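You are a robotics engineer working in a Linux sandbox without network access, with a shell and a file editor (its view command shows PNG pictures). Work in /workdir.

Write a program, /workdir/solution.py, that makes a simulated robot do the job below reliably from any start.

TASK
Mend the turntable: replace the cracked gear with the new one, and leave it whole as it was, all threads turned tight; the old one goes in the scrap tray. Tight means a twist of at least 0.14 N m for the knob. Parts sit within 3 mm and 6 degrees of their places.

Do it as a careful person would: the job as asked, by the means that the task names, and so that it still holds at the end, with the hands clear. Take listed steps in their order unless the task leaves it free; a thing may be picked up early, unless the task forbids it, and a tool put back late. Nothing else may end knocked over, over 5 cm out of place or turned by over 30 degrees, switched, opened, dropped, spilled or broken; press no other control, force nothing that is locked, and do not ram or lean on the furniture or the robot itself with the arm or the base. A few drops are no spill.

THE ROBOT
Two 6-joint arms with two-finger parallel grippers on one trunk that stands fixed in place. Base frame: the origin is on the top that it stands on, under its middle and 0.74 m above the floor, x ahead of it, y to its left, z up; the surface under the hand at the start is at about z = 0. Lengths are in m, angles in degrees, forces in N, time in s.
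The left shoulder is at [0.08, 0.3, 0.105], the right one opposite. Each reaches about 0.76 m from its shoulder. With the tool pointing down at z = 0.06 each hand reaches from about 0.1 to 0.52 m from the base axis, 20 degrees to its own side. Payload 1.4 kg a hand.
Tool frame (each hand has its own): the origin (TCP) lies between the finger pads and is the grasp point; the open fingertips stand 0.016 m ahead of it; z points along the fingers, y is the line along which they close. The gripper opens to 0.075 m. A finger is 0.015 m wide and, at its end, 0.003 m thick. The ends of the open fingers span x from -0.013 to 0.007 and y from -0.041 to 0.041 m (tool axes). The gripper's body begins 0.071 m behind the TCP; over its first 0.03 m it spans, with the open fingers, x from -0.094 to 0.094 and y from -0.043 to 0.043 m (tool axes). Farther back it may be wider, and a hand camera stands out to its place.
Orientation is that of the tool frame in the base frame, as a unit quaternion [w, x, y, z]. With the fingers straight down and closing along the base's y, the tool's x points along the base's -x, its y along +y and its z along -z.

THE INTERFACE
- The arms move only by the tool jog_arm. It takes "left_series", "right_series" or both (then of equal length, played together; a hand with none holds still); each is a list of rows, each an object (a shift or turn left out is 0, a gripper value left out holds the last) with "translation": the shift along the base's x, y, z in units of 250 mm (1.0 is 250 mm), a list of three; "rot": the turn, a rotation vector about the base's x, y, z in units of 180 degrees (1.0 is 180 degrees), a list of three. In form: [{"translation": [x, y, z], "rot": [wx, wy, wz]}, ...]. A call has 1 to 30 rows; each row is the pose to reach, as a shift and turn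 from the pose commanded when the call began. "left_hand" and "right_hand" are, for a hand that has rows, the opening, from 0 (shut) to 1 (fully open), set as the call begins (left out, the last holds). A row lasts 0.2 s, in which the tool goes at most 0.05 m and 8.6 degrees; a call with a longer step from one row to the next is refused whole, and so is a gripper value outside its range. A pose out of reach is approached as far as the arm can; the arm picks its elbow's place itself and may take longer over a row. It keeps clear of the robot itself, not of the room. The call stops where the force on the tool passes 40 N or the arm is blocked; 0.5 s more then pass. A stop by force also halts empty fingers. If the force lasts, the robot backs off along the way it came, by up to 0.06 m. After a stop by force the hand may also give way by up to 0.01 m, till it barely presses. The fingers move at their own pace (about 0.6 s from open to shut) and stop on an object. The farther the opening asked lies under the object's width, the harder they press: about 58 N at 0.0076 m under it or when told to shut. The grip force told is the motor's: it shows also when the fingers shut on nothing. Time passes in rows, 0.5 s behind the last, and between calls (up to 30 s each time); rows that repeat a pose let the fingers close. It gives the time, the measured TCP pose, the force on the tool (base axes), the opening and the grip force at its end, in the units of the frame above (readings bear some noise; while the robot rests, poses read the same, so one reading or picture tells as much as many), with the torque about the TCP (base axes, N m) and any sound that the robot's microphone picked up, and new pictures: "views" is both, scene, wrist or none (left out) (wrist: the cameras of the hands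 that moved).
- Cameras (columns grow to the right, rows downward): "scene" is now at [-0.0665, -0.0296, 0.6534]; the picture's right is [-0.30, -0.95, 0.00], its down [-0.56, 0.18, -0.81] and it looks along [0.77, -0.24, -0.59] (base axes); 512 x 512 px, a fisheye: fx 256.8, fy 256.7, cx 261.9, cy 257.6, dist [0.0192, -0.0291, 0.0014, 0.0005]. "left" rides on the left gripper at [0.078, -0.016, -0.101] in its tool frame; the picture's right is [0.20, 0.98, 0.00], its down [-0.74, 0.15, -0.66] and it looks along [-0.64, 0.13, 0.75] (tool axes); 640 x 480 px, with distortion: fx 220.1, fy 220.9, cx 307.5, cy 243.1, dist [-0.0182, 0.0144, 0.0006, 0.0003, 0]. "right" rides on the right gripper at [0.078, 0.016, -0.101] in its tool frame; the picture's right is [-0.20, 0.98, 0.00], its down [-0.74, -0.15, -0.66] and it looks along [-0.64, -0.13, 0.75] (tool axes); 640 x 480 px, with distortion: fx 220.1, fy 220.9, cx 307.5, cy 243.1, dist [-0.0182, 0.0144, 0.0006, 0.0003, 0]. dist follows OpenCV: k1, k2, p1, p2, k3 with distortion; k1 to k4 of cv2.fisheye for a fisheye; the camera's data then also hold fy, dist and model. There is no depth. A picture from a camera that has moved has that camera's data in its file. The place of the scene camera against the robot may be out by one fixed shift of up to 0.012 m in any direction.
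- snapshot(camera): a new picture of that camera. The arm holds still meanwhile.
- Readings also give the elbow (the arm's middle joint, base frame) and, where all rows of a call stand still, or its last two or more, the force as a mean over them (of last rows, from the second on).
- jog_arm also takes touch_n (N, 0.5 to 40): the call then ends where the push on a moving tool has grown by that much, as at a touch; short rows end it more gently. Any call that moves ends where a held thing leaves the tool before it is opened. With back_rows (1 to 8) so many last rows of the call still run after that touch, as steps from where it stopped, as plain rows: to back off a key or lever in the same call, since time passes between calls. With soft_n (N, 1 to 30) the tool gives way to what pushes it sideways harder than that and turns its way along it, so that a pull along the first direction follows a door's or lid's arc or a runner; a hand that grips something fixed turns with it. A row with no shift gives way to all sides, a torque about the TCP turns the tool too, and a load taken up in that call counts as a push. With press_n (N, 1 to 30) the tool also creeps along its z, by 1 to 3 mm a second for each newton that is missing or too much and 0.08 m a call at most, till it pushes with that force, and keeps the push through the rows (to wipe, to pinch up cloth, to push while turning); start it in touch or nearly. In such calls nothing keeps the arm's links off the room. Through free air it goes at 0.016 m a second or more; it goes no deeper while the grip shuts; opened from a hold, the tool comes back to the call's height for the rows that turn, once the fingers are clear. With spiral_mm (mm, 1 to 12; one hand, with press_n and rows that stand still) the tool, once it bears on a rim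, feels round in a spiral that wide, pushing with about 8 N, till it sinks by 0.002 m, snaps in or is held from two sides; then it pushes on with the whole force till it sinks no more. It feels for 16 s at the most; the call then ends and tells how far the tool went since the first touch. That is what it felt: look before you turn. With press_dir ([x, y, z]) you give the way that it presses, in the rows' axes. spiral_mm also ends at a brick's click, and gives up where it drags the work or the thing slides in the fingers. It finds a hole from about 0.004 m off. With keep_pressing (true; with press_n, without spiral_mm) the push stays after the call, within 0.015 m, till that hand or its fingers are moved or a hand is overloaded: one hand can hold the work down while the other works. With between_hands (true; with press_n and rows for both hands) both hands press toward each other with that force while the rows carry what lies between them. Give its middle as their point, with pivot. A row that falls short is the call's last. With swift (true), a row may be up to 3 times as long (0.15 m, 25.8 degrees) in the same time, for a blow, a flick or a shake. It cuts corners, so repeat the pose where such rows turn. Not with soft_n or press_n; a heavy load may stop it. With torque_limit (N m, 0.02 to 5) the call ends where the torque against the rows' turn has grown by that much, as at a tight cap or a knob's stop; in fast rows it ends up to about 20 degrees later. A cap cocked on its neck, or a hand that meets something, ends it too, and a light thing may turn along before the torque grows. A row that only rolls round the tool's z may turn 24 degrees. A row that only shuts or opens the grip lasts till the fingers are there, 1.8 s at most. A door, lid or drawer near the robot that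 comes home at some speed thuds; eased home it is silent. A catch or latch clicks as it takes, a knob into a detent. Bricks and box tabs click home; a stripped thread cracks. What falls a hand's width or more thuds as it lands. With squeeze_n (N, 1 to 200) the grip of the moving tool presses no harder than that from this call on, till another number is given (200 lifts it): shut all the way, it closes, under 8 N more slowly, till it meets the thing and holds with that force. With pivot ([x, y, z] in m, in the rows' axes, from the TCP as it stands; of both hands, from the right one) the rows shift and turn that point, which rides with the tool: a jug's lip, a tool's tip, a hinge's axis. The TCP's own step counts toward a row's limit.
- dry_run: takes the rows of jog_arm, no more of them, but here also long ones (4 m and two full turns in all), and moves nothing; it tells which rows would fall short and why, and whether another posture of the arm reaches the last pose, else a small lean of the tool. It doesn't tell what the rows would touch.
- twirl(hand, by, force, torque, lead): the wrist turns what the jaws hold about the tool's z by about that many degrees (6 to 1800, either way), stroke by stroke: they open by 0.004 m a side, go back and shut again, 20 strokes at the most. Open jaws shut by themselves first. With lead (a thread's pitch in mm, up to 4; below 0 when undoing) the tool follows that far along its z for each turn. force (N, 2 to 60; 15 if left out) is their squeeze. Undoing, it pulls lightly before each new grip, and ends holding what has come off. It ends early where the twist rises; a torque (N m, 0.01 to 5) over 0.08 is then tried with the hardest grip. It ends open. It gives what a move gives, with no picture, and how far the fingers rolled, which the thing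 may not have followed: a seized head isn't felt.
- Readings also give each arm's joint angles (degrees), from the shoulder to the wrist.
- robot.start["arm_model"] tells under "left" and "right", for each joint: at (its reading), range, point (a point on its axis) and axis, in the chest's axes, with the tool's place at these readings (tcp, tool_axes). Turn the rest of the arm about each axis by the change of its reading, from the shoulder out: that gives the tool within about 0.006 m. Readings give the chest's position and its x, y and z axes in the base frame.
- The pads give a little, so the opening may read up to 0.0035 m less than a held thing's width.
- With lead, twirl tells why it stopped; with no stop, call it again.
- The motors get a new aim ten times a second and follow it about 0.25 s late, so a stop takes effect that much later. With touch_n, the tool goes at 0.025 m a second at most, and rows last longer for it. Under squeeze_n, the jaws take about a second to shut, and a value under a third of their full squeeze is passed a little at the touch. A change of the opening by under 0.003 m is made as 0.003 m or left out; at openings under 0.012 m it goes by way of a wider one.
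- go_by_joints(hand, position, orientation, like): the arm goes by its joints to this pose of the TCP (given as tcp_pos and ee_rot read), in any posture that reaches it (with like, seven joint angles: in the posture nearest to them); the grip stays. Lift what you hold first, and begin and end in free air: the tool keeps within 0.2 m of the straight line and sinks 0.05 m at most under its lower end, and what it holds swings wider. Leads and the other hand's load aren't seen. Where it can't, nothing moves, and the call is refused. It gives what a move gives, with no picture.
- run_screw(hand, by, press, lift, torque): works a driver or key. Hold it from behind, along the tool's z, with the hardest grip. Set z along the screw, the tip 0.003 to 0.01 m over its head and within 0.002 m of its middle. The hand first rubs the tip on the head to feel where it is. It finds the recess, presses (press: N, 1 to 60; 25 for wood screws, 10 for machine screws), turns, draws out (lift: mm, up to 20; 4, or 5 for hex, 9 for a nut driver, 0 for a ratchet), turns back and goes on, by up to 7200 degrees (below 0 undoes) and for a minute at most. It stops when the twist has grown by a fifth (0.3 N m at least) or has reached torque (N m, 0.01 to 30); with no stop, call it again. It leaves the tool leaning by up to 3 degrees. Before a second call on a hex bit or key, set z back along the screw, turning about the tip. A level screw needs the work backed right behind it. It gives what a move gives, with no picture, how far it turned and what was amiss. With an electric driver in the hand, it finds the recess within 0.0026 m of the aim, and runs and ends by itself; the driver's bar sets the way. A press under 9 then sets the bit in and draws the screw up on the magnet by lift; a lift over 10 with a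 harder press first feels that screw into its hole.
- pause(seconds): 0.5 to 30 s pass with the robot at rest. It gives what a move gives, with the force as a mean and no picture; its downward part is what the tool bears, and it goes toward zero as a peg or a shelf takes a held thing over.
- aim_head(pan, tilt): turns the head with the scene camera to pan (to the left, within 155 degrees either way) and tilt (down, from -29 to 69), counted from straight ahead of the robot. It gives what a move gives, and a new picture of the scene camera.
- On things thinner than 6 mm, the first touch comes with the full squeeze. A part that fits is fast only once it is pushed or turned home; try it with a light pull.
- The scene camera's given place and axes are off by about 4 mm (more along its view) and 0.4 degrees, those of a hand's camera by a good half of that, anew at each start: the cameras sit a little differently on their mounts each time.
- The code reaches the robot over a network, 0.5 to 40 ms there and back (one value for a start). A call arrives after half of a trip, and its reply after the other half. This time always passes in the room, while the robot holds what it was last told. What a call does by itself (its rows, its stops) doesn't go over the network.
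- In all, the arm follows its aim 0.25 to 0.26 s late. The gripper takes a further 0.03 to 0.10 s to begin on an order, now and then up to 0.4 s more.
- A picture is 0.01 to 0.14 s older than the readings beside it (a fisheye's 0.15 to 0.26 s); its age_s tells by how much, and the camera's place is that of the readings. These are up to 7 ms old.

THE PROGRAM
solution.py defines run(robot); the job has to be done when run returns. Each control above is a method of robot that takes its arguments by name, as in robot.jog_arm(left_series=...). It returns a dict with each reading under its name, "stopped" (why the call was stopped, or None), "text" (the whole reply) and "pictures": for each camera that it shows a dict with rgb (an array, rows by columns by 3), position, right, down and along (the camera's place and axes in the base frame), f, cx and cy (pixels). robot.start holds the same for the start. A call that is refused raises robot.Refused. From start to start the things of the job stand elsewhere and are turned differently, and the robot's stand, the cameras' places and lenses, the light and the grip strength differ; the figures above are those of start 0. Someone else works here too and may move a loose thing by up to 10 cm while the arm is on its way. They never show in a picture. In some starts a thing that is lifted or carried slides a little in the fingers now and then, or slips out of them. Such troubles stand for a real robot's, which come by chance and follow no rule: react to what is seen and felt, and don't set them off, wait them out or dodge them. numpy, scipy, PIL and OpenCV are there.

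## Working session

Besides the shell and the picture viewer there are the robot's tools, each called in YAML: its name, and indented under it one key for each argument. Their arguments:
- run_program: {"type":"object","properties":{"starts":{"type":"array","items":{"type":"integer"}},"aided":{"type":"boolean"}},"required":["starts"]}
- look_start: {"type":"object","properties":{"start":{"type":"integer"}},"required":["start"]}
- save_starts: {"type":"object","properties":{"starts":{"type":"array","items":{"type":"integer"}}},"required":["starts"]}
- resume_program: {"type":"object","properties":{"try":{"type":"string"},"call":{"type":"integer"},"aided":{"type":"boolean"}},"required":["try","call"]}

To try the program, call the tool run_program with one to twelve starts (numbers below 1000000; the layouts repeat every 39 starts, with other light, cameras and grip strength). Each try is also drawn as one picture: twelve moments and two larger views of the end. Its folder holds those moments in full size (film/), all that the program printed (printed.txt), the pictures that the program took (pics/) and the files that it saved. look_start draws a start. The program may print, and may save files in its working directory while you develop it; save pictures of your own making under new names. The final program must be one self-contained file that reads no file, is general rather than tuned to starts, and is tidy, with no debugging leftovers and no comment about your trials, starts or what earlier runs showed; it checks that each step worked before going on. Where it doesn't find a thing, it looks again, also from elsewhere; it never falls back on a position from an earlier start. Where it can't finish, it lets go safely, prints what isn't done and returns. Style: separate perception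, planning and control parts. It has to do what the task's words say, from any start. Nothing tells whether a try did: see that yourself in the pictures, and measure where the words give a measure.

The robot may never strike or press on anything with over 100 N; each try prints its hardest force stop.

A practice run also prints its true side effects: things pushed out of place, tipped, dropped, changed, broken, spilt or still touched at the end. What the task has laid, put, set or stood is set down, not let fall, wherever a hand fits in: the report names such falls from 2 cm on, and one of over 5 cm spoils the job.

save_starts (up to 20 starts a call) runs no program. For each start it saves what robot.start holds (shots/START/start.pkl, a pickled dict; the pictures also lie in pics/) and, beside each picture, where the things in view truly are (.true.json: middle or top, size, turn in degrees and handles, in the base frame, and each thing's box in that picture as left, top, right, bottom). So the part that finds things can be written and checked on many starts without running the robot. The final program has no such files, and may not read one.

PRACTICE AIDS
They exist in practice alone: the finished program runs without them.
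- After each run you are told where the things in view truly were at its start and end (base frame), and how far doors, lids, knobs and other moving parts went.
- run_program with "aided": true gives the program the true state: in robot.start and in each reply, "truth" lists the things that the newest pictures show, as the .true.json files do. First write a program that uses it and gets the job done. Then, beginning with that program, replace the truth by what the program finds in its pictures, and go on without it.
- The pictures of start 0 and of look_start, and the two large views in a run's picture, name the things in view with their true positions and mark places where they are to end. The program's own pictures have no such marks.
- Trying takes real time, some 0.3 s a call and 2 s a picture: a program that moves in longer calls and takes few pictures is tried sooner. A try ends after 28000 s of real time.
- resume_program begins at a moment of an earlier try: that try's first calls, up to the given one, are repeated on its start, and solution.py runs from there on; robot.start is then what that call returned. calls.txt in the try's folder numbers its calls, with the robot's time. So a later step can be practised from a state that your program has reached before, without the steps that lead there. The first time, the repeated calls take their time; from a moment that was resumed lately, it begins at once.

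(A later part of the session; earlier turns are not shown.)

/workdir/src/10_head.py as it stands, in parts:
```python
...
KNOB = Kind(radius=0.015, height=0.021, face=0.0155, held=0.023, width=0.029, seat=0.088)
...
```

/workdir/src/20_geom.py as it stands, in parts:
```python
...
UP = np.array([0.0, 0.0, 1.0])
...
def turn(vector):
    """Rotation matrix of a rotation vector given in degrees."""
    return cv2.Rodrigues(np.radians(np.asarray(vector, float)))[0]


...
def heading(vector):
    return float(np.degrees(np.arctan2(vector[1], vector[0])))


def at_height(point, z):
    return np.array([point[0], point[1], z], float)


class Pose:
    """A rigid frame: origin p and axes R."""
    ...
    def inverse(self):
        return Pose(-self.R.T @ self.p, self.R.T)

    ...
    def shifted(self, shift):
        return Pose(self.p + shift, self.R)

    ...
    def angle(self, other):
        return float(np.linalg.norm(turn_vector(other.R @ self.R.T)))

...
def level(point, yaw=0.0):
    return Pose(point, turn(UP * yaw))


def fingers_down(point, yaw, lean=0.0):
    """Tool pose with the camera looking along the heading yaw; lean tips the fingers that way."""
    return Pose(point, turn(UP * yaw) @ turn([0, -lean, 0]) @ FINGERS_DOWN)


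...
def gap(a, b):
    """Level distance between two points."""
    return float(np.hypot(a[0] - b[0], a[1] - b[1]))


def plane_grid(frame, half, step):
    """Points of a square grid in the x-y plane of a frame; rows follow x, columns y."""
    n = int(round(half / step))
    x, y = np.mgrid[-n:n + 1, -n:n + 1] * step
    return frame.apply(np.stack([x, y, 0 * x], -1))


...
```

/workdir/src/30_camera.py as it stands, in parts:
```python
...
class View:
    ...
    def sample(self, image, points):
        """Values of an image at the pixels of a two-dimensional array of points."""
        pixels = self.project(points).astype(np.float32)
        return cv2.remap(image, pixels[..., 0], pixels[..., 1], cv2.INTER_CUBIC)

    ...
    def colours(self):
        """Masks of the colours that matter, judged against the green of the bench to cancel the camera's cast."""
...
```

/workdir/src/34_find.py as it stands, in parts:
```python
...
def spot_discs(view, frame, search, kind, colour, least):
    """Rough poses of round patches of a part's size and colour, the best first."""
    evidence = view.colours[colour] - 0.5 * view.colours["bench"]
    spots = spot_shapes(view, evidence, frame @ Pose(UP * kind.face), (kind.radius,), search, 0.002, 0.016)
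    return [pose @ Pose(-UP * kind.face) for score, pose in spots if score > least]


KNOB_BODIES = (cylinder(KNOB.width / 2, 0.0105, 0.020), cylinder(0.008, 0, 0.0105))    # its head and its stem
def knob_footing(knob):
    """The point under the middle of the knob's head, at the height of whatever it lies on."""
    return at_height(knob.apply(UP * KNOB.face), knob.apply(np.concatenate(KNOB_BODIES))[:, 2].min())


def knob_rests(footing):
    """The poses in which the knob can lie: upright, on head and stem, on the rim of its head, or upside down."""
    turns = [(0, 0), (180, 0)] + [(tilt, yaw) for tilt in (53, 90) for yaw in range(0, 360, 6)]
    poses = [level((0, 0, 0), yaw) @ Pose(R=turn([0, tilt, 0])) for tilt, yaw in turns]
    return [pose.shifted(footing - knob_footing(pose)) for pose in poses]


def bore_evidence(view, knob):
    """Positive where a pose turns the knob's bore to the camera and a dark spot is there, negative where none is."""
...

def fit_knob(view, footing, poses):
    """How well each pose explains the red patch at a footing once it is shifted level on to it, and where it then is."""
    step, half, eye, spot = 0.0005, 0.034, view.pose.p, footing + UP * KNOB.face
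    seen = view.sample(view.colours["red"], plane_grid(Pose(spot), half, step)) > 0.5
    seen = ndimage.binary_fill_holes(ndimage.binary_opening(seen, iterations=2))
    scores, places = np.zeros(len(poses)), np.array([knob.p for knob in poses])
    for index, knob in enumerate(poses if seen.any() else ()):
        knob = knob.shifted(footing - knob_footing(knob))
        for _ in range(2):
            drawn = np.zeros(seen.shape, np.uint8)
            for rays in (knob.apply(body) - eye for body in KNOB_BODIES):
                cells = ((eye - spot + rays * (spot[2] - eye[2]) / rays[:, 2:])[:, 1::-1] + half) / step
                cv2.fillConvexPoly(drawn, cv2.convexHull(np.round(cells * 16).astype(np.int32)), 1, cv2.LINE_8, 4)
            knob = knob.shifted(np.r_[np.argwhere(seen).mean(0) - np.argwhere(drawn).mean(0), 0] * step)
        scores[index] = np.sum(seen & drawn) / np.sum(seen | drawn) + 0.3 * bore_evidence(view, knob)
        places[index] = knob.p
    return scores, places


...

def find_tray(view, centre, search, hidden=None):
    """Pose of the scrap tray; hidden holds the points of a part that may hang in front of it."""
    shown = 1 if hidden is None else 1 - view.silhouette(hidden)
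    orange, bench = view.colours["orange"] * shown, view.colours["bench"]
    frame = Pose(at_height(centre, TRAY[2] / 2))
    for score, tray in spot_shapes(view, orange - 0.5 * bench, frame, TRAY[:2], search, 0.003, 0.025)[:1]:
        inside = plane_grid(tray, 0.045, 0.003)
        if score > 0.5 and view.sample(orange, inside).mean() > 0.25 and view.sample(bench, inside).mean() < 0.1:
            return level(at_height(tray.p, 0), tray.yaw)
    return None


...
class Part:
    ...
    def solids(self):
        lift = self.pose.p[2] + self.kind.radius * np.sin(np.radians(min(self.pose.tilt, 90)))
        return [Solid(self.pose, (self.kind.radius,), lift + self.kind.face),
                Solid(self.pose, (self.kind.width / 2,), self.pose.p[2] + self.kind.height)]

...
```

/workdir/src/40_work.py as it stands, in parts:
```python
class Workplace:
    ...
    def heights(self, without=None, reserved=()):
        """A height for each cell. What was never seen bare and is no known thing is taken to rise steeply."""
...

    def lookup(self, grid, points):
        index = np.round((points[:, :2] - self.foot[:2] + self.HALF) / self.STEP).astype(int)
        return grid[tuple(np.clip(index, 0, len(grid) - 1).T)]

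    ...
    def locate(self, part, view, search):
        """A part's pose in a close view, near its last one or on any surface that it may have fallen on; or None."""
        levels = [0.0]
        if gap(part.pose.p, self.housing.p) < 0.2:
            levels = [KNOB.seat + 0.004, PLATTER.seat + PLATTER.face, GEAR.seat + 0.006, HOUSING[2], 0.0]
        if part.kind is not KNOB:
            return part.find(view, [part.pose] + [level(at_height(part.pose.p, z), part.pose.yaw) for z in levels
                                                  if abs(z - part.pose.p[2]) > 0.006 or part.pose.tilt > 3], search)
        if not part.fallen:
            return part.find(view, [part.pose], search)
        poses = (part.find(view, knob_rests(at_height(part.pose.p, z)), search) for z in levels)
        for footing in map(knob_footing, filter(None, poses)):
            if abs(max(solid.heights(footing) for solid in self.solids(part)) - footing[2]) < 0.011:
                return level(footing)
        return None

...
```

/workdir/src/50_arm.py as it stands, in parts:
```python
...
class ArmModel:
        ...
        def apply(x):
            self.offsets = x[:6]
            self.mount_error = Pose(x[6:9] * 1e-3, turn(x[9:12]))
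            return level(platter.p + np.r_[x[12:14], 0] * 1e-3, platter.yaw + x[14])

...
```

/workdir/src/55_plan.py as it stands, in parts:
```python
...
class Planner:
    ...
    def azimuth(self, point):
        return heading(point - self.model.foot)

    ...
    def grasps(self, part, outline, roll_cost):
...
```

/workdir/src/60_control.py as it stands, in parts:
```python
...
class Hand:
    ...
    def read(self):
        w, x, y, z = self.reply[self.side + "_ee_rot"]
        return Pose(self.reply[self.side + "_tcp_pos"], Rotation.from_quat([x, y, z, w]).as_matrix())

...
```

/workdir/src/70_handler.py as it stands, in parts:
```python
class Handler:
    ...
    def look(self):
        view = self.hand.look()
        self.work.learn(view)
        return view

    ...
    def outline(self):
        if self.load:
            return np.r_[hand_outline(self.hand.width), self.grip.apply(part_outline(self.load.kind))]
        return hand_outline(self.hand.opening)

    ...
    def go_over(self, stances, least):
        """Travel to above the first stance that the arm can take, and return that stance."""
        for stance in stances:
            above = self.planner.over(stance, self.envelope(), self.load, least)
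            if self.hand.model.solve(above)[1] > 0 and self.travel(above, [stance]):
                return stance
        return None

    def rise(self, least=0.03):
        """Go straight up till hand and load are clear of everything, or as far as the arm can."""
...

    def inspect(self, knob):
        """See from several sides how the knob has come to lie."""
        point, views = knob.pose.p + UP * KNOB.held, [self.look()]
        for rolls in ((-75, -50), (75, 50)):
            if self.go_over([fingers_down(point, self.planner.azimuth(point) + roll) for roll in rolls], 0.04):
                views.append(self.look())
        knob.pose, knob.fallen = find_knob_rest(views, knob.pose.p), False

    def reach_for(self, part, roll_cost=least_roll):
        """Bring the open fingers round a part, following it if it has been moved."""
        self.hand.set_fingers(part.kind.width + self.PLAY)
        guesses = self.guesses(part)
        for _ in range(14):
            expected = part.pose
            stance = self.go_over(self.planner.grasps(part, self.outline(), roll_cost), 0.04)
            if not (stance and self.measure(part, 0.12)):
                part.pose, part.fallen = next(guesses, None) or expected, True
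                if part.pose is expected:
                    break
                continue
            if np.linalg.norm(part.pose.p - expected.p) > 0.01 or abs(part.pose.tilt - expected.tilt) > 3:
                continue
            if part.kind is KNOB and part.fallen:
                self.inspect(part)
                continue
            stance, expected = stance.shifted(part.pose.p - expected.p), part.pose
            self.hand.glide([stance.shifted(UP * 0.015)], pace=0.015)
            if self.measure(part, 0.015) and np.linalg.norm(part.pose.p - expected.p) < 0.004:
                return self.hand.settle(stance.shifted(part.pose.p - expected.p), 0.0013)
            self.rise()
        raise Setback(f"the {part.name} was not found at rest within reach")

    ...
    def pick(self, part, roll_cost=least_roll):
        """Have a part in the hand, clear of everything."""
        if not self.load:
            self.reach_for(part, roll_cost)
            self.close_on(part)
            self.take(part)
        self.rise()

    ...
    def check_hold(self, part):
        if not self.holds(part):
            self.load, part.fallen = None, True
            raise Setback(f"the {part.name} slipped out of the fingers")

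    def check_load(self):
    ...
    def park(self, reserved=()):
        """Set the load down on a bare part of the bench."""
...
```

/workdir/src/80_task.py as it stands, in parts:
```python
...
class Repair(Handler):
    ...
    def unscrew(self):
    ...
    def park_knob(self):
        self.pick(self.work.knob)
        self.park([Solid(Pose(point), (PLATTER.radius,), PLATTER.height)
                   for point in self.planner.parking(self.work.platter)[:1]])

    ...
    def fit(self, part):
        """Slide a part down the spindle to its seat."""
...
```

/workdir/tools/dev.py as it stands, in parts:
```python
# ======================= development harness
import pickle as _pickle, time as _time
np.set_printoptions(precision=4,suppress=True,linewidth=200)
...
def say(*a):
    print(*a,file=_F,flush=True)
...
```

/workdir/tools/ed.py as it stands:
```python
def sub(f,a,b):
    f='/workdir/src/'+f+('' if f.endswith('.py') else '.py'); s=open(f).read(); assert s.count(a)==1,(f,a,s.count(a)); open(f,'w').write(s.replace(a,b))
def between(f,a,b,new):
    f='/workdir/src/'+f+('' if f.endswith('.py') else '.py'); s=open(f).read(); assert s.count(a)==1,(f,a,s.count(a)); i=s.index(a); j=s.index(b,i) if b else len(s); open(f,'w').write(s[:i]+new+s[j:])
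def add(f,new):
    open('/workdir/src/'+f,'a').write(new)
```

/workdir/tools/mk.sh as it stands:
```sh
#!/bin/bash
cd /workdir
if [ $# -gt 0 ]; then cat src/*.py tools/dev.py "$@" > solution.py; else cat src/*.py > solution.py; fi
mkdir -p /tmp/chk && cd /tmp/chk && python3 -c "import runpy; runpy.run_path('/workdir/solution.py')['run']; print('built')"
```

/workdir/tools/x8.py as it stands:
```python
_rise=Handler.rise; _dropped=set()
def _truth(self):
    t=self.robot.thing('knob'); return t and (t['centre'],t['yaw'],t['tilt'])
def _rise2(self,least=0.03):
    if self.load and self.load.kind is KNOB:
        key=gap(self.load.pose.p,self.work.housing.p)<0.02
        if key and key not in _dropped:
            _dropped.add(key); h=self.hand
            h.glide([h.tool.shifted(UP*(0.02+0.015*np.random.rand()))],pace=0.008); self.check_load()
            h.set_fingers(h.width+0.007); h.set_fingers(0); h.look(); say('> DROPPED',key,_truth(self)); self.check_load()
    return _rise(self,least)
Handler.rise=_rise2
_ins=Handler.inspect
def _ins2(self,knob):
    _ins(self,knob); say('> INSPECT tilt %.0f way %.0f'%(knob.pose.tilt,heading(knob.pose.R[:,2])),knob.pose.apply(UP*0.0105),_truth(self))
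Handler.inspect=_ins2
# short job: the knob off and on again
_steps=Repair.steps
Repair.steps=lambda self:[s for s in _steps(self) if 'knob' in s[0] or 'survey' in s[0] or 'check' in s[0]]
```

run_program:
  starts: [119,120,121,122,123,126]
  aided: true

```text
start 119: the program ran to its end; ended at 322 s after 223 calls; force stops 0; side effects: none; picture: runs/032_start119/film.png
truly, at the start (base frame, m): new gear middle [0.225, -0.348, 0.01], turned 72.0 degrees; marker platter middle [0.267, -0.158, 0.077], turned -45.0 degrees; knob middle [0.267, -0.158, 0.098], turned -45.0 degrees; scrap tray top [0.422, -0.306, 0.004], turned -62.0 degrees; scrap tray middle [0.422, -0.306, 0.014], turned -62.0 degrees; leaflet middle [0.485, -0.057, 0.133], turned -47.0 degrees; pinion middle [0.535, -0.511, 0.009], turned 45.0 degrees; rubber pad middle [0.638, -0.402, 0.012], turned -30.0 degrees; toothed rack middle [0.606, -0.491, 0.017], turned -40.0 degrees; servo middle [0.591, -0.569, 0.025], turned -33.0 degrees; gripper finger middle [0.701, -0.451, 0.043], turned -55.0 degrees
truly, at the end (base frame, m): new gear middle [0.225, -0.348, 0.01], turned 72.0 degrees; marker platter middle [0.267, -0.158, 0.077], turned -45.0 degrees; knob middle [0.267, -0.158, 0.098], turned 146.0 degrees; scrap tray top [0.422, -0.306, 0.004], turned -62.0 degrees; scrap tray middle [0.422, -0.306, 0.014], turned -62.0 degrees; leaflet middle [0.485, -0.057, 0.133], turned -47.0 degrees; rubber pad middle [0.638, -0.402, 0.012], turned -30.0 degrees; servo middle [0.591, -0.569, 0.025], turned -33.0 degrees
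Trouble at 'put the knob aside': the knob slipped out of the fingers.
Trouble at 'put the knob aside': the arm was stopped on its way.
The turntable is mended.

start 120: the program ran to its end; ended at 295 s after 263 calls; force stops 0; side effects: none; picture: runs/032_start120/film.png
truly, at the start (base frame, m): new gear middle [0.258, -0.307, 0.01], turned -74.0 degrees; marker platter middle [0.277, -0.1, 0.077], turned -90.0 degrees; knob middle [0.277, -0.1, 0.098], turned -90.0 degrees; scrap tray top [0.371, -0.312, 0.004], turned -87.0 degrees; scrap tray middle [0.371, -0.312, 0.014], turned -87.0 degrees; leaflet middle [0.567, -0.188, 0.133], turned -83.0 degrees; rubber pad middle [0.367, -0.535, 0.012], turned -75.0 degrees; toothed rack middle [0.282, -0.576, 0.017], turned -85.0 degrees; pinion middle [0.217, -0.54, 0.009], turned 0.0 degrees; gripper finger middle [0.377, -0.615, 0.043], turned -100.0 degrees; servo middle [0.215, -0.62, 0.025], turned -78.0 degrees
truly, at the end (base frame, m): idler wheel middle [0.277, -0.136, 0.047], turned -90.0 degrees; new gear middle [0.258, -0.307, 0.01], turned -74.0 degrees; marker platter middle [0.277, -0.1, 0.077], turned -89.0 degrees; knob middle [0.415, 0.06, 0.015], turned -60.0 degrees; scrap tray top [0.371, -0.312, 0.004], turned -87.0 degrees; scrap tray middle [0.371, -0.312, 0.014], turned -87.0 degrees; rubber pad middle [0.367, -0.535, 0.012], turned -75.0 degrees; leaflet middle [0.567, -0.188, 0.133], turned -83.0 degrees; pinion middle [0.217, -0.54, 0.009], turned 0.0 degrees; toothed rack middle [0.282, -0.576, 0.017], turned -85.0 degrees; gripper finger middle [0.377, -0.615, 0.043], turned -100.0 degrees; servo middle [0.215, -0.62, 0.025], turned -78.0 degrees
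Trouble at 'put the knob aside': the knob slipped out of the fingers.
Trouble at 'put the knob aside': the knob was not found at rest within reach.
Trouble at 'put the knob aside': the knob was not found at rest within reach.
Trouble at 'put the knob aside': the knob was not found at rest within reach.
Trouble at 'put the knob aside': the knob was not found at rest within reach.
Trouble at 'put the knob aside': the knob was not found at rest within reach.
solution.py:1550: UserWarning: Gimbal lock detected. Setting third angle to zero since it is not possible to uniquely determine all angles.
  while steps and repair.attempt(*steps[0]):
Not done: put the knob aside, screw the knob on tight, check the turntable.

start 121: the program ran to its end; ended at 287 s after 250 calls; force stops 0; side effects: turn knob is still touched; picture: runs/032_start121/film.png
truly, at the start (base frame, m): new gear middle [0.369, -0.099, 0.01], turned -174.0 degrees; marker platter middle [0.227, -0.1, 0.077], turned -90.0 degrees; knob middle [0.227, -0.1, 0.098], turned -90.0 degrees; scrap tray top [0.309, -0.319, 0.004], turned -71.0 degrees; scrap tray middle [0.309, -0.319, 0.014], turned -71.0 degrees; leaflet middle [0.537, -0.207, 0.133], turned -87.0 degrees; rubber pad middle [0.317, -0.535, 0.012], turned -75.0 degrees; gripper finger middle [0.327, -0.615, 0.043], turned -100.0 degrees; toothed rack middle [0.232, -0.576, 0.017], turned -85.0 degrees; pinion middle [0.167, -0.54, 0.009], turned 0.0 degrees; servo middle [0.165, -0.62, 0.025], turned -78.0 degrees
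truly, at the end (base frame, m): idler wheel middle [0.227, -0.136, 0.047], turned -90.0 degrees; new gear middle [0.369, -0.099, 0.01], turned -174.0 degrees; marker platter middle [0.227, -0.1, 0.077], turned -90.0 degrees; knob middle [0.303, -0.3, 0.134], turned 140.0 degrees; scrap tray top [0.309, -0.319, 0.004], turned -71.0 degrees; scrap tray middle [0.309, -0.319, 0.014], turned -71.0 degrees; leaflet middle [0.537, -0.207, 0.133], turned -87.0 degrees; rubber pad middle [0.317, -0.535, 0.012], turned -75.0 degrees; toothed rack middle [0.232, -0.576, 0.017], turned -85.0 degrees; pinion middle [0.167, -0.54, 0.009], turned 0.0 degrees; gripper finger middle [0.327, -0.615, 0.043], turned -100.0 degrees; servo middle [0.165, -0.62, 0.025], turned -78.0 degrees
Trouble at 'put the knob aside': the knob slipped out of the fingers.
Trouble at 'put the knob aside': the knob didn't come to stand where it should.
Trouble at 'put the knob aside': the knob didn't come to stand where it should.
Trouble at 'put the knob aside': the knob didn't come to stand where it should.
Trouble at 'put the knob aside': the knob didn't come to stand where it should.
Trouble at 'put the knob aside': the knob didn't come to stand where it should.
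Trouble at 'put down what is held': the knob didn't come to stand where it should.
Trouble at 'put down what is held': the knob didn't come to stand where it should.
Trouble at 'put down what is held': the knob didn't come to stand where it should.
Trouble at 'put down what is held': the knob didn't come to stand where it should.
Trouble at 'put down what is held': the knob didn't come to stand where it should.
Trouble at 'put down what is held': the knob didn't come to stand where it should.
Not done: put the knob aside, screw the knob on tight, check the turntable.

start 122: the program ran to its end; ended at 173 s after 132 calls; force stops 0; side effects: none; picture: runs/032_start122/film.png
truly, at the start (base frame, m): new gear middle [0.303, -0.28, 0.01], turned 138.0 degrees; marker platter middle [0.277, -0.1, 0.077], turned -90.0 degrees; knob middle [0.277, -0.1, 0.098], turned -90.0 degrees; scrap tray top [0.436, -0.301, 0.004], turned -67.0 degrees; scrap tray middle [0.436, -0.301, 0.014], turned -67.0 degrees; rubber pad middle [0.367, -0.535, 0.012], turned -75.0 degrees; leaflet middle [0.518, 0.003, 0.133], turned -91.0 degrees; toothed rack middle [0.282, -0.576, 0.017], turned -85.0 degrees; pinion middle [0.217, -0.54, 0.009], turned 0.0 degrees; gripper finger middle [0.377, -0.615, 0.043], turned -100.0 degrees; servo middle [0.215, -0.62, 0.025], turned -78.0 degrees
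truly, at the end (base frame, m): new gear middle [0.303, -0.28, 0.01], turned 138.0 degrees; marker platter middle [0.277, -0.1, 0.077], turned -90.0 degrees; knob middle [0.316, -0.074, 0.082], turned -164.0 degrees; scrap tray top [0.436, -0.301, 0.004], turned -67.0 degrees; leaflet middle [0.518, 0.003, 0.133], turned -91.0 degrees; scrap tray middle [0.436, -0.301, 0.014], turned -67.0 degrees
Trouble at 'put the knob aside': the knob slipped out of the fingers.
Trouble at 'put the knob aside': the knob was not found at rest within reach.
Trouble at 'put the knob aside': the knob was not found at rest within reach.
Trouble at 'put the knob aside': the knob was not found at rest within reach.
Trouble at 'put the knob aside': the knob was not found at rest within reach.
Trouble at 'put the knob aside': the knob was not found at rest within reach.
Not done: put the knob aside, screw the knob on tight, check the turntable.

start 123: the program ran to its end; ended at 275 s after 270 calls; force stops 0; side effects: none; picture: runs/032_start123/film.png
truly, at the start (base frame, m): new gear middle [0.278, -0.373, 0.01], turned 117.0 degrees; marker platter middle [0.267, -0.158, 0.077], turned -45.0 degrees; knob middle [0.267, -0.158, 0.098], turned -45.0 degrees; scrap tray top [0.485, -0.244, 0.004], turned -45.0 degrees; scrap tray middle [0.485, -0.244, 0.014], turned -45.0 degrees; pinion middle [0.535, -0.511, 0.009], turned 45.0 degrees; rubber pad middle [0.638, -0.402, 0.012], turned -30.0 degrees; leaflet middle [0.375, 0.086, 0.133], turned -39.0 degrees; gripper finger middle [0.701, -0.451, 0.043], turned -55.0 degrees
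truly, at the end (base frame, m): new gear middle [0.278, -0.373, 0.01], turned 117.0 degrees; marker platter middle [0.267, -0.158, 0.077], turned -45.0 degrees; knob middle [0.271, -0.043, 0.015], turned 133.0 degrees; scrap tray top [0.485, -0.244, 0.004], turned -45.0 degrees; scrap tray middle [0.485, -0.244, 0.014], turned -45.0 degrees; leaflet middle [0.375, 0.086, 0.133], turned -39.0 degrees; rubber pad middle [0.638, -0.402, 0.012], turned -30.0 degrees; servo middle [0.591, -0.569, 0.025], turned -33.0 degrees
Trouble at 'put the knob aside': the knob slipped out of the fingers.
solution.py:1086: UserWarning: Gimbal lock detected. Setting third angle to zero since it is not possible to uniquely determine all angles.
  if not (stance and self.measure(part, 0.12)):
Trouble at 'put the knob aside': the knob was not found at rest within reach.
Trouble at 'put the knob aside': the knob was not found at rest within reach.
Trouble at 'put the knob aside': the knob was not found at rest within reach.
Trouble at 'put the knob aside': the knob was not found at rest within reach.
Trouble at 'put the knob aside': the knob was not found at rest within reach.
Not done: put the knob aside, screw the knob on tight, check the turntable.

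start 126: the program ran to its end; ended at 334 s after 238 calls; force stops 0; side effects: none; picture: runs/032_start126/film.png
truly, at the start (base frame, m): new gear middle [0.218, -0.227, 0.01], turned -14.0 degrees; marker platter middle [0.277, -0.1, 0.077], turned -90.0 degrees; knob middle [0.277, -0.1, 0.098], turned -90.0 degrees; scrap tray top [0.307, -0.385, 0.004], turned -7.0 degrees; scrap tray middle [0.307, -0.385, 0.014], turned -7.0 degrees; leaflet middle [0.593, -0.123, 0.133], turned -84.0 degrees; rubber pad middle [0.367, -0.535, 0.012], turned -75.0 degrees; toothed rack middle [0.282, -0.576, 0.017], turned -85.0 degrees; pinion middle [0.217, -0.54, 0.009], turned 0.0 degrees; gripper finger middle [0.377, -0.615, 0.043], turned -100.0 degrees; servo middle [0.215, -0.62, 0.025], turned -78.0 degrees
truly, at the end (base frame, m): idler wheel middle [0.277, -0.136, 0.047], turned -90.0 degrees; new gear middle [0.218, -0.227, 0.01], turned -14.0 degrees; marker platter middle [0.277, -0.1, 0.077], turned -90.0 degrees; knob middle [0.277, -0.1, 0.098], turned 179.0 degrees; scrap tray top [0.307, -0.385, 0.004], turned -7.0 degrees; scrap tray middle [0.307, -0.385, 0.014], turned -7.0 degrees; rubber pad middle [0.367, -0.535, 0.012], turned -75.0 degrees; pinion middle [0.217, -0.54, 0.009], turned 0.0 degrees; toothed rack middle [0.282, -0.576, 0.017], turned -85.0 degrees; leaflet middle [0.593, -0.123, 0.133], turned -84.0 degrees; gripper finger middle [0.377, -0.615, 0.043], turned -100.0 degrees; servo middle [0.215, -0.62, 0.025], turned -78.0 degrees
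Trouble at 'put the knob aside': the knob slipped out of the fingers.
solution.py:1086: UserWarning: Gimbal lock detected. Setting third angle to zero since it is not possible to uniquely determine all angles.
  if not (stance and self.measure(part, 0.12)):
solution.py:1098: UserWarning: Gimbal lock detected. Setting third angle to zero since it is not possible to uniquely determine all angles.
  if self.measure(part, 0.015) and np.linalg.norm(part.pose.p - expected.p) < 0.004:
The turntable is mended.
```

```bash
cd /workdir && for s in 119 126 121 123; do echo == $s; grep -E '^> (DROP|INSP|grip|measure)|SETBACK' runs/032_start$s/dev.txt | sed -n '4,26p' | sed 's/> measure knob/m/; s/> grip knob/g/' | cut -c1-150; done
```

```text
== 119
>> SETBACK 109 the knob slipped out of the fingers
m True [270.6 -158.3 92.0 | 0.0 0.0 0.0] ([0.267, -0.158, 0.104], 102.0, 0)
m True [269.1 -159.2 92.0 | 0.0 0.0 0.0] ([0.267, -0.158, 0.104], 102.0, 0)
> INSPECT tilt 0 way 0 [ 0.2686 -0.1583  0.1025] ([0.267, -0.158, 0.104], 102.0, 0)
m True [269.5 -158.8 92.0 | 0.0 0.0 0.0] ([0.267, -0.158, 0.104], 102.0, 0)
m True [269.6 -158.3 92.0 | 0.0 0.0 0.0] ([0.267, -0.158, 0.104], 102.0, 0)
>> SETBACK 133 the arm was stopped on its way
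g True [0.3 -1.8 23.4 | 33.9 -0.1 0.3] at [273.4 -157.5 135.3 | -0.4 -0.8 0.7] ([0.27, -0.156, 0.148], 101.0, 2)
g True [0.1 -2.0 23.4 | 33.9 -0.1 0.3] at [307.5 -318.0 45.7 | -52.3 -0.4 -0.5] ([0.307, -0.316, 0.059], 49.0, 1)
m True [308.8 -318.3 -2.8 | -52.7 -0.4 -0.2] ([0.308, -0.316, 0.011], 49.0, 0)
m True [308.7 -316.0 -2.8 | -52.7 -0.4 -0.2] ([0.308, -0.316, 0.011], 49.0, 0)
m True [309.2 -315.6 -2.8 | -52.7 -0.4 -0.2] ([0.308, -0.316, 0.011], 49.0, 0)
g True [1.2 -0.1 23.0 | 78.8 -0.5 0.3] at [267.6 -158.1 112.7 | 45.0 -0.2 0.5] ([0.266, -0.158, 0.125], 147.0, 3)
== 126
>> SETBACK 110 the knob slipped out of the fingers
m True [254.2 54.4 0.0 | 0.0 0.0 0.0] ([0.254, 0.058, 0.015], -47.0, 93)
m True [209.9 92.5 0.0 | 0.0 0.0 0.0] ([0.207, 0.097, 0.015], 146.0, 94)
m True [211.3 90.7 0.0 | 0.0 0.0 0.0] ([0.207, 0.097, 0.015], 146.0, 94)
> INSPECT tilt 90 way -120 [0.2131 0.0954 0.0145] ([0.207, 0.097, 0.015], 146.0, 94)
m True [219.4 109.1 14.5 | -120.0 90.0 0.0] ([0.207, 0.097, 0.015], 146.0, 94)
m True [218.0 106.7 14.5 | -120.0 90.0 0.0] ([0.207, 0.097, 0.015], 146.0, 94)
g True [-8.7 -0.0 14.6 | -179.7 53.5 0.4] at [217.2 105.6 56.5 | -59.8 -89.9 -60.1] ([0.207, 0.099, 0.056], 146.0, 94)
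g True [-9.5 -0.8 14.0 | -179.7 53.5 0.4] at [393.9 -146.8 48.6 | 115.1 18.7 0.9] ([0.391, -0.139, 0.06], 56.0, 23)
m True [395.1 -145.1 0.0 | 0.0 0.0 0.0] ([0.394, -0.142, 0.011], 58.0, 0)
m True [397.4 -145.6 0.0 | 0.0 0.0 0.0] ([0.394, -0.142, 0.011], 58.0, 0)
> INSPECT tilt 0 way 0 [ 0.3974 -0.1457  0.0105] ([0.394, -0.142, 0.011], 58.0, 0)
m True [397.9 -146.3 0.0 | 0.0 0.0 0.0] ([0.394, -0.142, 0.011], 58.0, 0)
m True [396.8 -146.2 0.0 | 0.0 0.0 0.0] ([0.394, -0.142, 0.011], 58.0, 0)
g True [0.5 -1.1 24.1 | -5.4 -0.0 -0.1] at [284.5 -102.2 112.9 | 135.5 -0.0 -0.7] ([0.279, -0.098, 0.123], -167.0, 2)
== 121
>> SETBACK 109 the knob slipped out of the fingers
m True [278.4 -73.2 71.5 | 0.0 0.0 0.0] ([0.282, -0.075, 0.081], 160.0, 180)
m True [276.9 -74.6 71.5 | 0.0 0.0 0.0] ([0.282, -0.075, 0.081], 160.0, 180)
> INSPECT tilt 180 way 0 [ 0.2764 -0.0741  0.081 ] ([0.282, -0.075, 0.081], 160.0, 180)
m True [277.9 -72.5 91.5 | 0.0 0.0 0.0] ([0.282, -0.075, 0.081], 160.0, 180)
m True [276.6 -74.3 91.5 | 0.0 0.0 0.0] ([0.282, -0.075, 0.081], 160.0, 180)
g True [6.0 -0.1 -8.5 | 19.3 34.3 11.1] at [264.4 -75.0 118.3 | -0.4 -0.5 0.4] ([0.284, -0.073, 0.107], 159.0, 180)
g False [6.0 -0.1 -8.5 | 19.3 34.3 11.1] at [102.8 -116.0 68.2 | 158.6 32.9 -11.0] ([0.105, -0.116, 0.051], -44.0, 146)
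>> SETBACK 142 the knob didn't come to stand where it should
g True [2.7 2.3 -8.5 | 19.3 34.3 11.1] at [99.4 -118.4 96.8 | 160.9 35.1 -10.6] ([0.106, -0.117, 0.079], -42.0, 144)
g False [2.7 2.3 -8.5 | 19.3 34.3 11.1] at [103.0 -117.8 71.7 | 159.6 34.8 -10.7] ([0.109, -0.115, 0.054], -43.0, 144)
>> SETBACK 153 the knob didn't come to stand where it should
g True [2.8 1.9 -8.5 | 19.3 34.3 11.1] at [103.1 -111.3 97.7 | 159.9 34.2 -12.0] ([0.109, -0.11, 0.081], -43.0, 145)
g True [2.9 2.1 -8.5 | 19.3 34.3 11.1] at [102.7 -115.6 70.8 | 160.3 34.0 -11.0] ([0.108, -0.113, 0.054], -43.0, 145)
>> SETBACK 164 the knob didn't come to stand where it should
g False [2.9 2.1 -8.5 | 19.3 34.3 11.1] at [102.2 -116.5 97.4 | 160.8 34.5 -10.4] ([0.108, -0.115, 0.08], -42.0, 145)
g False [2.9 2.1 -8.5 | 19.3 34.3 11.1] at [102.9 -117.3 70.9 | 160.4 34.4 -10.9] ([0.108, -0.115, 0.054], -42.0, 145)
>> SETBACK 175 the knob didn't come to stand where it should
g True [2.9 2.0 -8.5 | 19.3 34.3 11.1] at [103.3 -111.6 97.4 | 159.4 34.4 -11.7] ([0.11, -0.11, 0.08], -43.0, 145)
g True [3.0 2.1 -8.5 | 19.3 34.3 11.1] at [103.0 -117.0 70.6 | 159.5 34.2 -11.1] ([0.109, -0.115, 0.054], -43.0, 145)
>> SETBACK 186 the knob didn't come to stand where it should
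g False [3.0 2.1 -8.5 | 19.3 34.3 11.1] at [104.1 -116.7 68.4 | 159.6 34.6 -11.0] ([0.109, -0.114, 0.051], -43.0, 145)
g False [3.0 2.1 -8.5 | 19.3 34.3 11.1] at [102.9 -116.1 69.5 | 159.7 34.4 -11.4] ([0.109, -0.114, 0.052], -43.0, 145)
== 123
>> SETBACK 110 the knob slipped out of the fingers
m False [268.8 -157.4 125.4 | 122.0 -0.4 0.1] ([0.271, -0.043, 0.015], 133.0, 94)
m True [270.8 -38.2 0.0 | 0.0 0.0 0.0] ([0.271, -0.043, 0.015], 133.0, 94)
> INSPECT tilt 90 way -114 [ 0.2709 -0.0422  0.0145] ([0.271, -0.043, 0.015], 133.0, 94)
m False [275.1 -32.6 14.5 | -114.0 90.0 0.0] ([0.271, -0.043, 0.015], 133.0, 94)
>> SETBACK 147 the knob was not found at rest within reach
m False [275.1 -32.6 14.5 | -114.0 90.0 0.0] ([0.271, -0.043, 0.015], 133.0, 94)
m True [274.9 -40.1 0.0 | 0.0 0.0 0.0] ([0.271, -0.043, 0.015], 133.0, 94)
> INSPECT tilt 90 way -114 [ 0.2704 -0.0425  0.0145] ([0.271, -0.043, 0.015], 133.0, 94)
m False [274.6 -32.9 14.5 | -114.0 90.0 0.0] ([0.271, -0.043, 0.015], 133.0, 94)
>> SETBACK 184 the knob was not found at rest within reach
m False [274.6 -32.9 14.5 | -114.0 90.0 0.0] ([0.271, -0.043, 0.015], 133.0, 94)
m False [271.1 -40.3 0.0 | 0.0 0.0 0.0] ([0.271, -0.043, 0.015], 133.0, 94)
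>> SETBACK 211 the knob was not found at rest within reach
m False [271.1 -40.3 0.0 | 0.0 0.0 0.0] ([0.271, -0.043, 0.015], 133.0, 94)
m False [272.1 -39.7 0.0 | 0.0 0.0 0.0] ([0.271, -0.043, 0.015], 133.0, 94)
>> SETBACK 238 the knob was not found at rest within reach
m False [272.1 -39.7 0.0 | 0.0 0.0 0.0] ([0.271, -0.043, 0.015], 133.0, 94)
m False [270.1 -46.1 0.0 | 0.0 0.0 0.0] ([0.271, -0.043, 0.015], 133.0, 94)
>> SETBACK 265 the knob was not found at rest within reach
```

```bash
cd /workdir && grep -E '#13[0-5] ' runs/032_start119/dev.txt | cut -c1-300; cat > /tmp/e.py <<'E'
exec(open('tools/ed.py').read())
between('34_find','def fit_knob(','def find_tray(','''def sight_plane(view, point):
    """A frame at a point: level, unless it has to be tipped to face a camera that sees it at a flat angle."""
    sight = view.pose.p - point
    slant = heading([sight[2], gap(view.pose.p, point)])
    return level(point, heading(sight)) @ Pose(R=turn([0, max(slant - 42, 0), 0]))


def fit_knob(view, frame, poses):
    """Shift each pose along a frame's x-y plane on to the red patch there; returns how well they fit, and where."""
    step, half, eye = 0.0005, 0.034, frame.inverse().apply(view.pose.p)
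    seen = view.sample(view.colours["red"], plane_grid(frame, half, step)) > 0.5
    seen = ndimage.binary_fill_holes(ndimage.binary_opening(seen, iterations=2))
    scores, places = np.zeros(len(poses)), np.array([knob.p for knob in poses])
    for index, knob in enumerate(poses if seen.any() else ()):
        for _ in range(2):
            drawn = np.zeros(seen.shape, np.uint8)
            for rays in ((frame.inverse() @ knob).apply(body) - eye for body in KNOB_BODIES):
                cells = ((eye - rays * eye[2] / rays[:, 2:])[:, 1::-1] + half) / step
                cv2.fillConvexPoly(drawn, cv2.convexHull(np.round(cells * 16).astype(np.int32)), 1, cv2.LINE_8, 4)
            knob = knob.shifted(frame.R[:, :2] @ (np.argwhere(seen).mean(0) - np.argwhere(drawn).mean(0)) * step)
        scores[index] = np.sum(seen & drawn) / np.sum(seen | drawn) + 0.3 * bore_evidence(view, knob)
        places[index] = knob.p
    return scores, places


def find_knob(view, poses, search):
    """Pose of the knob by its outline, taking it to lie as one of these poses of one footing does; or None."""
    frame, fits = sight_plane(view, poses[0].apply(UP * KNOB.face)), []
    for spot in spot_discs(view, frame @ Pose(-UP * KNOB.face), search, KNOB, "red", 0.5)[:3]:
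        shift = spot.apply(UP * KNOB.face) - frame.p
        fits += zip(*fit_knob(view, frame.shifted(shift), [knob.shifted(shift) for knob in poses]), poses)
    score, place, knob = max(fits, key=lambda fit: fit[0], default=(0, None, None))
    return Pose(place, knob.R) if score > 0.7 else None


def find_knob_rest(views, footing):
    """How the knob lies at a footing. One outline leaves that open, so the views have to be from different sides."""
    frame, poses = Pose(footing + UP * KNOB.face), knob_rests(footing)
    scores, places = map(np.array, zip(*(fit_knob(view, frame, poses) for view in views)))
    weights = np.clip(scores.max(1) - 0.75, 1e-6, 0.15)    # a view that shows it only in part counts for less
    middles = np.average(places, 0, weights)
    best = np.argmax(np.average(scores - 20 * np.linalg.norm(places - middles, axis=2), 0, weights))
    return Pose(middles[best], poses[best].R)


''')
sub('40_work','''            if abs(max(solid.heights(footing) for solid in self.solids(part)) - footing[2]) < 0.011:
''','''            if abs(self.support(footing, part) - footing[2]) < 0.011:
''')
sub('40_work','''    def lookup(self''','''    def support(self, point, part):
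        """The height of what a part would rest on at a point."""
        return max(solid.heights(point) for solid in self.solids(part))

    def lookup(self''')
between('70_handler','    def inspect(','    def reach_for(','''    def inspect(self, knob):
        """Look for a fallen knob from several sides and see how it has come to lie; tells whether that was seen."""
        views = []
        for roll in (0, -75, 75, 0, -75):
            point = knob_footing(knob.pose)
            posts = [fingers_down(point + UP * KNOB.held, self.planner.azimuth(point) + roll * share, lean)
                     for share, lean in ((1, 0), (0.6, 0), (1, 15))]
            if len(views) < 3 and self.go_over(posts, 0.04):
                view = self.look()
                pose = self.work.locate(knob, view, 0.12)
                if pose:
                    knob.pose, views = pose, views + [view] if gap(pose.p, point) < 0.02 else []
        if len(views) > 1:
            knob.pose, knob.fallen = find_knob_rest(views, knob.pose.p), False
        return not knob.fallen

''')
sub('70_handler','''            expected = part.pose
            stance = self.go_over(self.planner.grasps(part, self.outline(), roll_cost), 0.04)
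''','''            known = part.kind is not KNOB or not part.fallen or self.inspect(part)
            expected = part.pose
            stance = known and self.go_over(self.planner.grasps(part, self.outline(), roll_cost), 0.04)
''')
sub('70_handler','''            if part.kind is KNOB and part.fallen:
                self.inspect(part)
                continue
''','')
sub('70_handler','''            self.load, part.fallen = None, True
''','''            self.load, part.fallen = None, True
            part.pose = level(at_height(part.pose.p, self.work.support(part.pose.p, part)), part.pose.yaw)
''')
s=open('tools/x8.py').read().replace("    _ins(self,knob); say('> INSPECT tilt","    r=_ins(self,knob); say('> INSPECT',r,'tilt").replace("_truth(self))\nHandler.inspect","_truth(self)); return r\nHandler.inspect")
open('tools/x8.py','w').write(s)
s=open('tools/dev.py').read()
if 'filterwarnings' not in s: open('tools/dev.py','w').write(s.replace("import pickle as _pickle","import warnings; warnings.filterwarnings('ignore',message='Gimbal')\nimport pickle as _pickle"))
E
python3 /tmp/e.py;  tools/mk.sh tools/x6.py tools/x8.py; python3 tools/lint.py
```

```text
  #131 176.0s series=6 [269.1 -159.4 117.8 | 34.7 0.4 -0.0] F [0.9, -0.1, 1.9] Mz 0.03 w 44.7 0.1
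  #132 177.0s series=1 hand=0.0 [268.5 -158.0 117.3 | 34.6 0.3 0.2] F [-1.3, -1.5, 1.1] Mz 0.03 w 28.1 53.2
  #133 178.3s series=5 touch_n=25 [268.6 -158.2 118.3 | 34.6 0.7 0.3] F [3.4, 1.1, 1.6] Mz 0.02 w 28.1 53.0 stopped in row 3: TOUCH; aim on line
  #134 179.7s series=3 touch_n=25 [270.6 -157.5 131.5 | 34.6 0.2 0.3] F [0.6, 0.9, -2.5] Mz 0.07 w 28.1 53.6
  #135 181.6s series=5 touch_n=25 [271.8 -157.7 160.5 | 34.2 -0.8 0.3] F [-3.7, -0.6, -3.2] Mz 0.01 w 28.1 52.9
built
undefined set() set()
unused [] []
long [] lines 1572
```

```bash
cd /workdir && cat > /tmp/e.py <<'E'
exec(open('tools/ed.py').read())
sub('80_task','''        self.pick(self.work.knob)
        self.park([Solid''','''        self.unscrew()    # it may have dropped back on to its thread
        self.rise()
        self.park([Solid''')
E
python3 /tmp/e.py;  tools/mk.sh tools/x6.py tools/x8.py
```

```text
built
```

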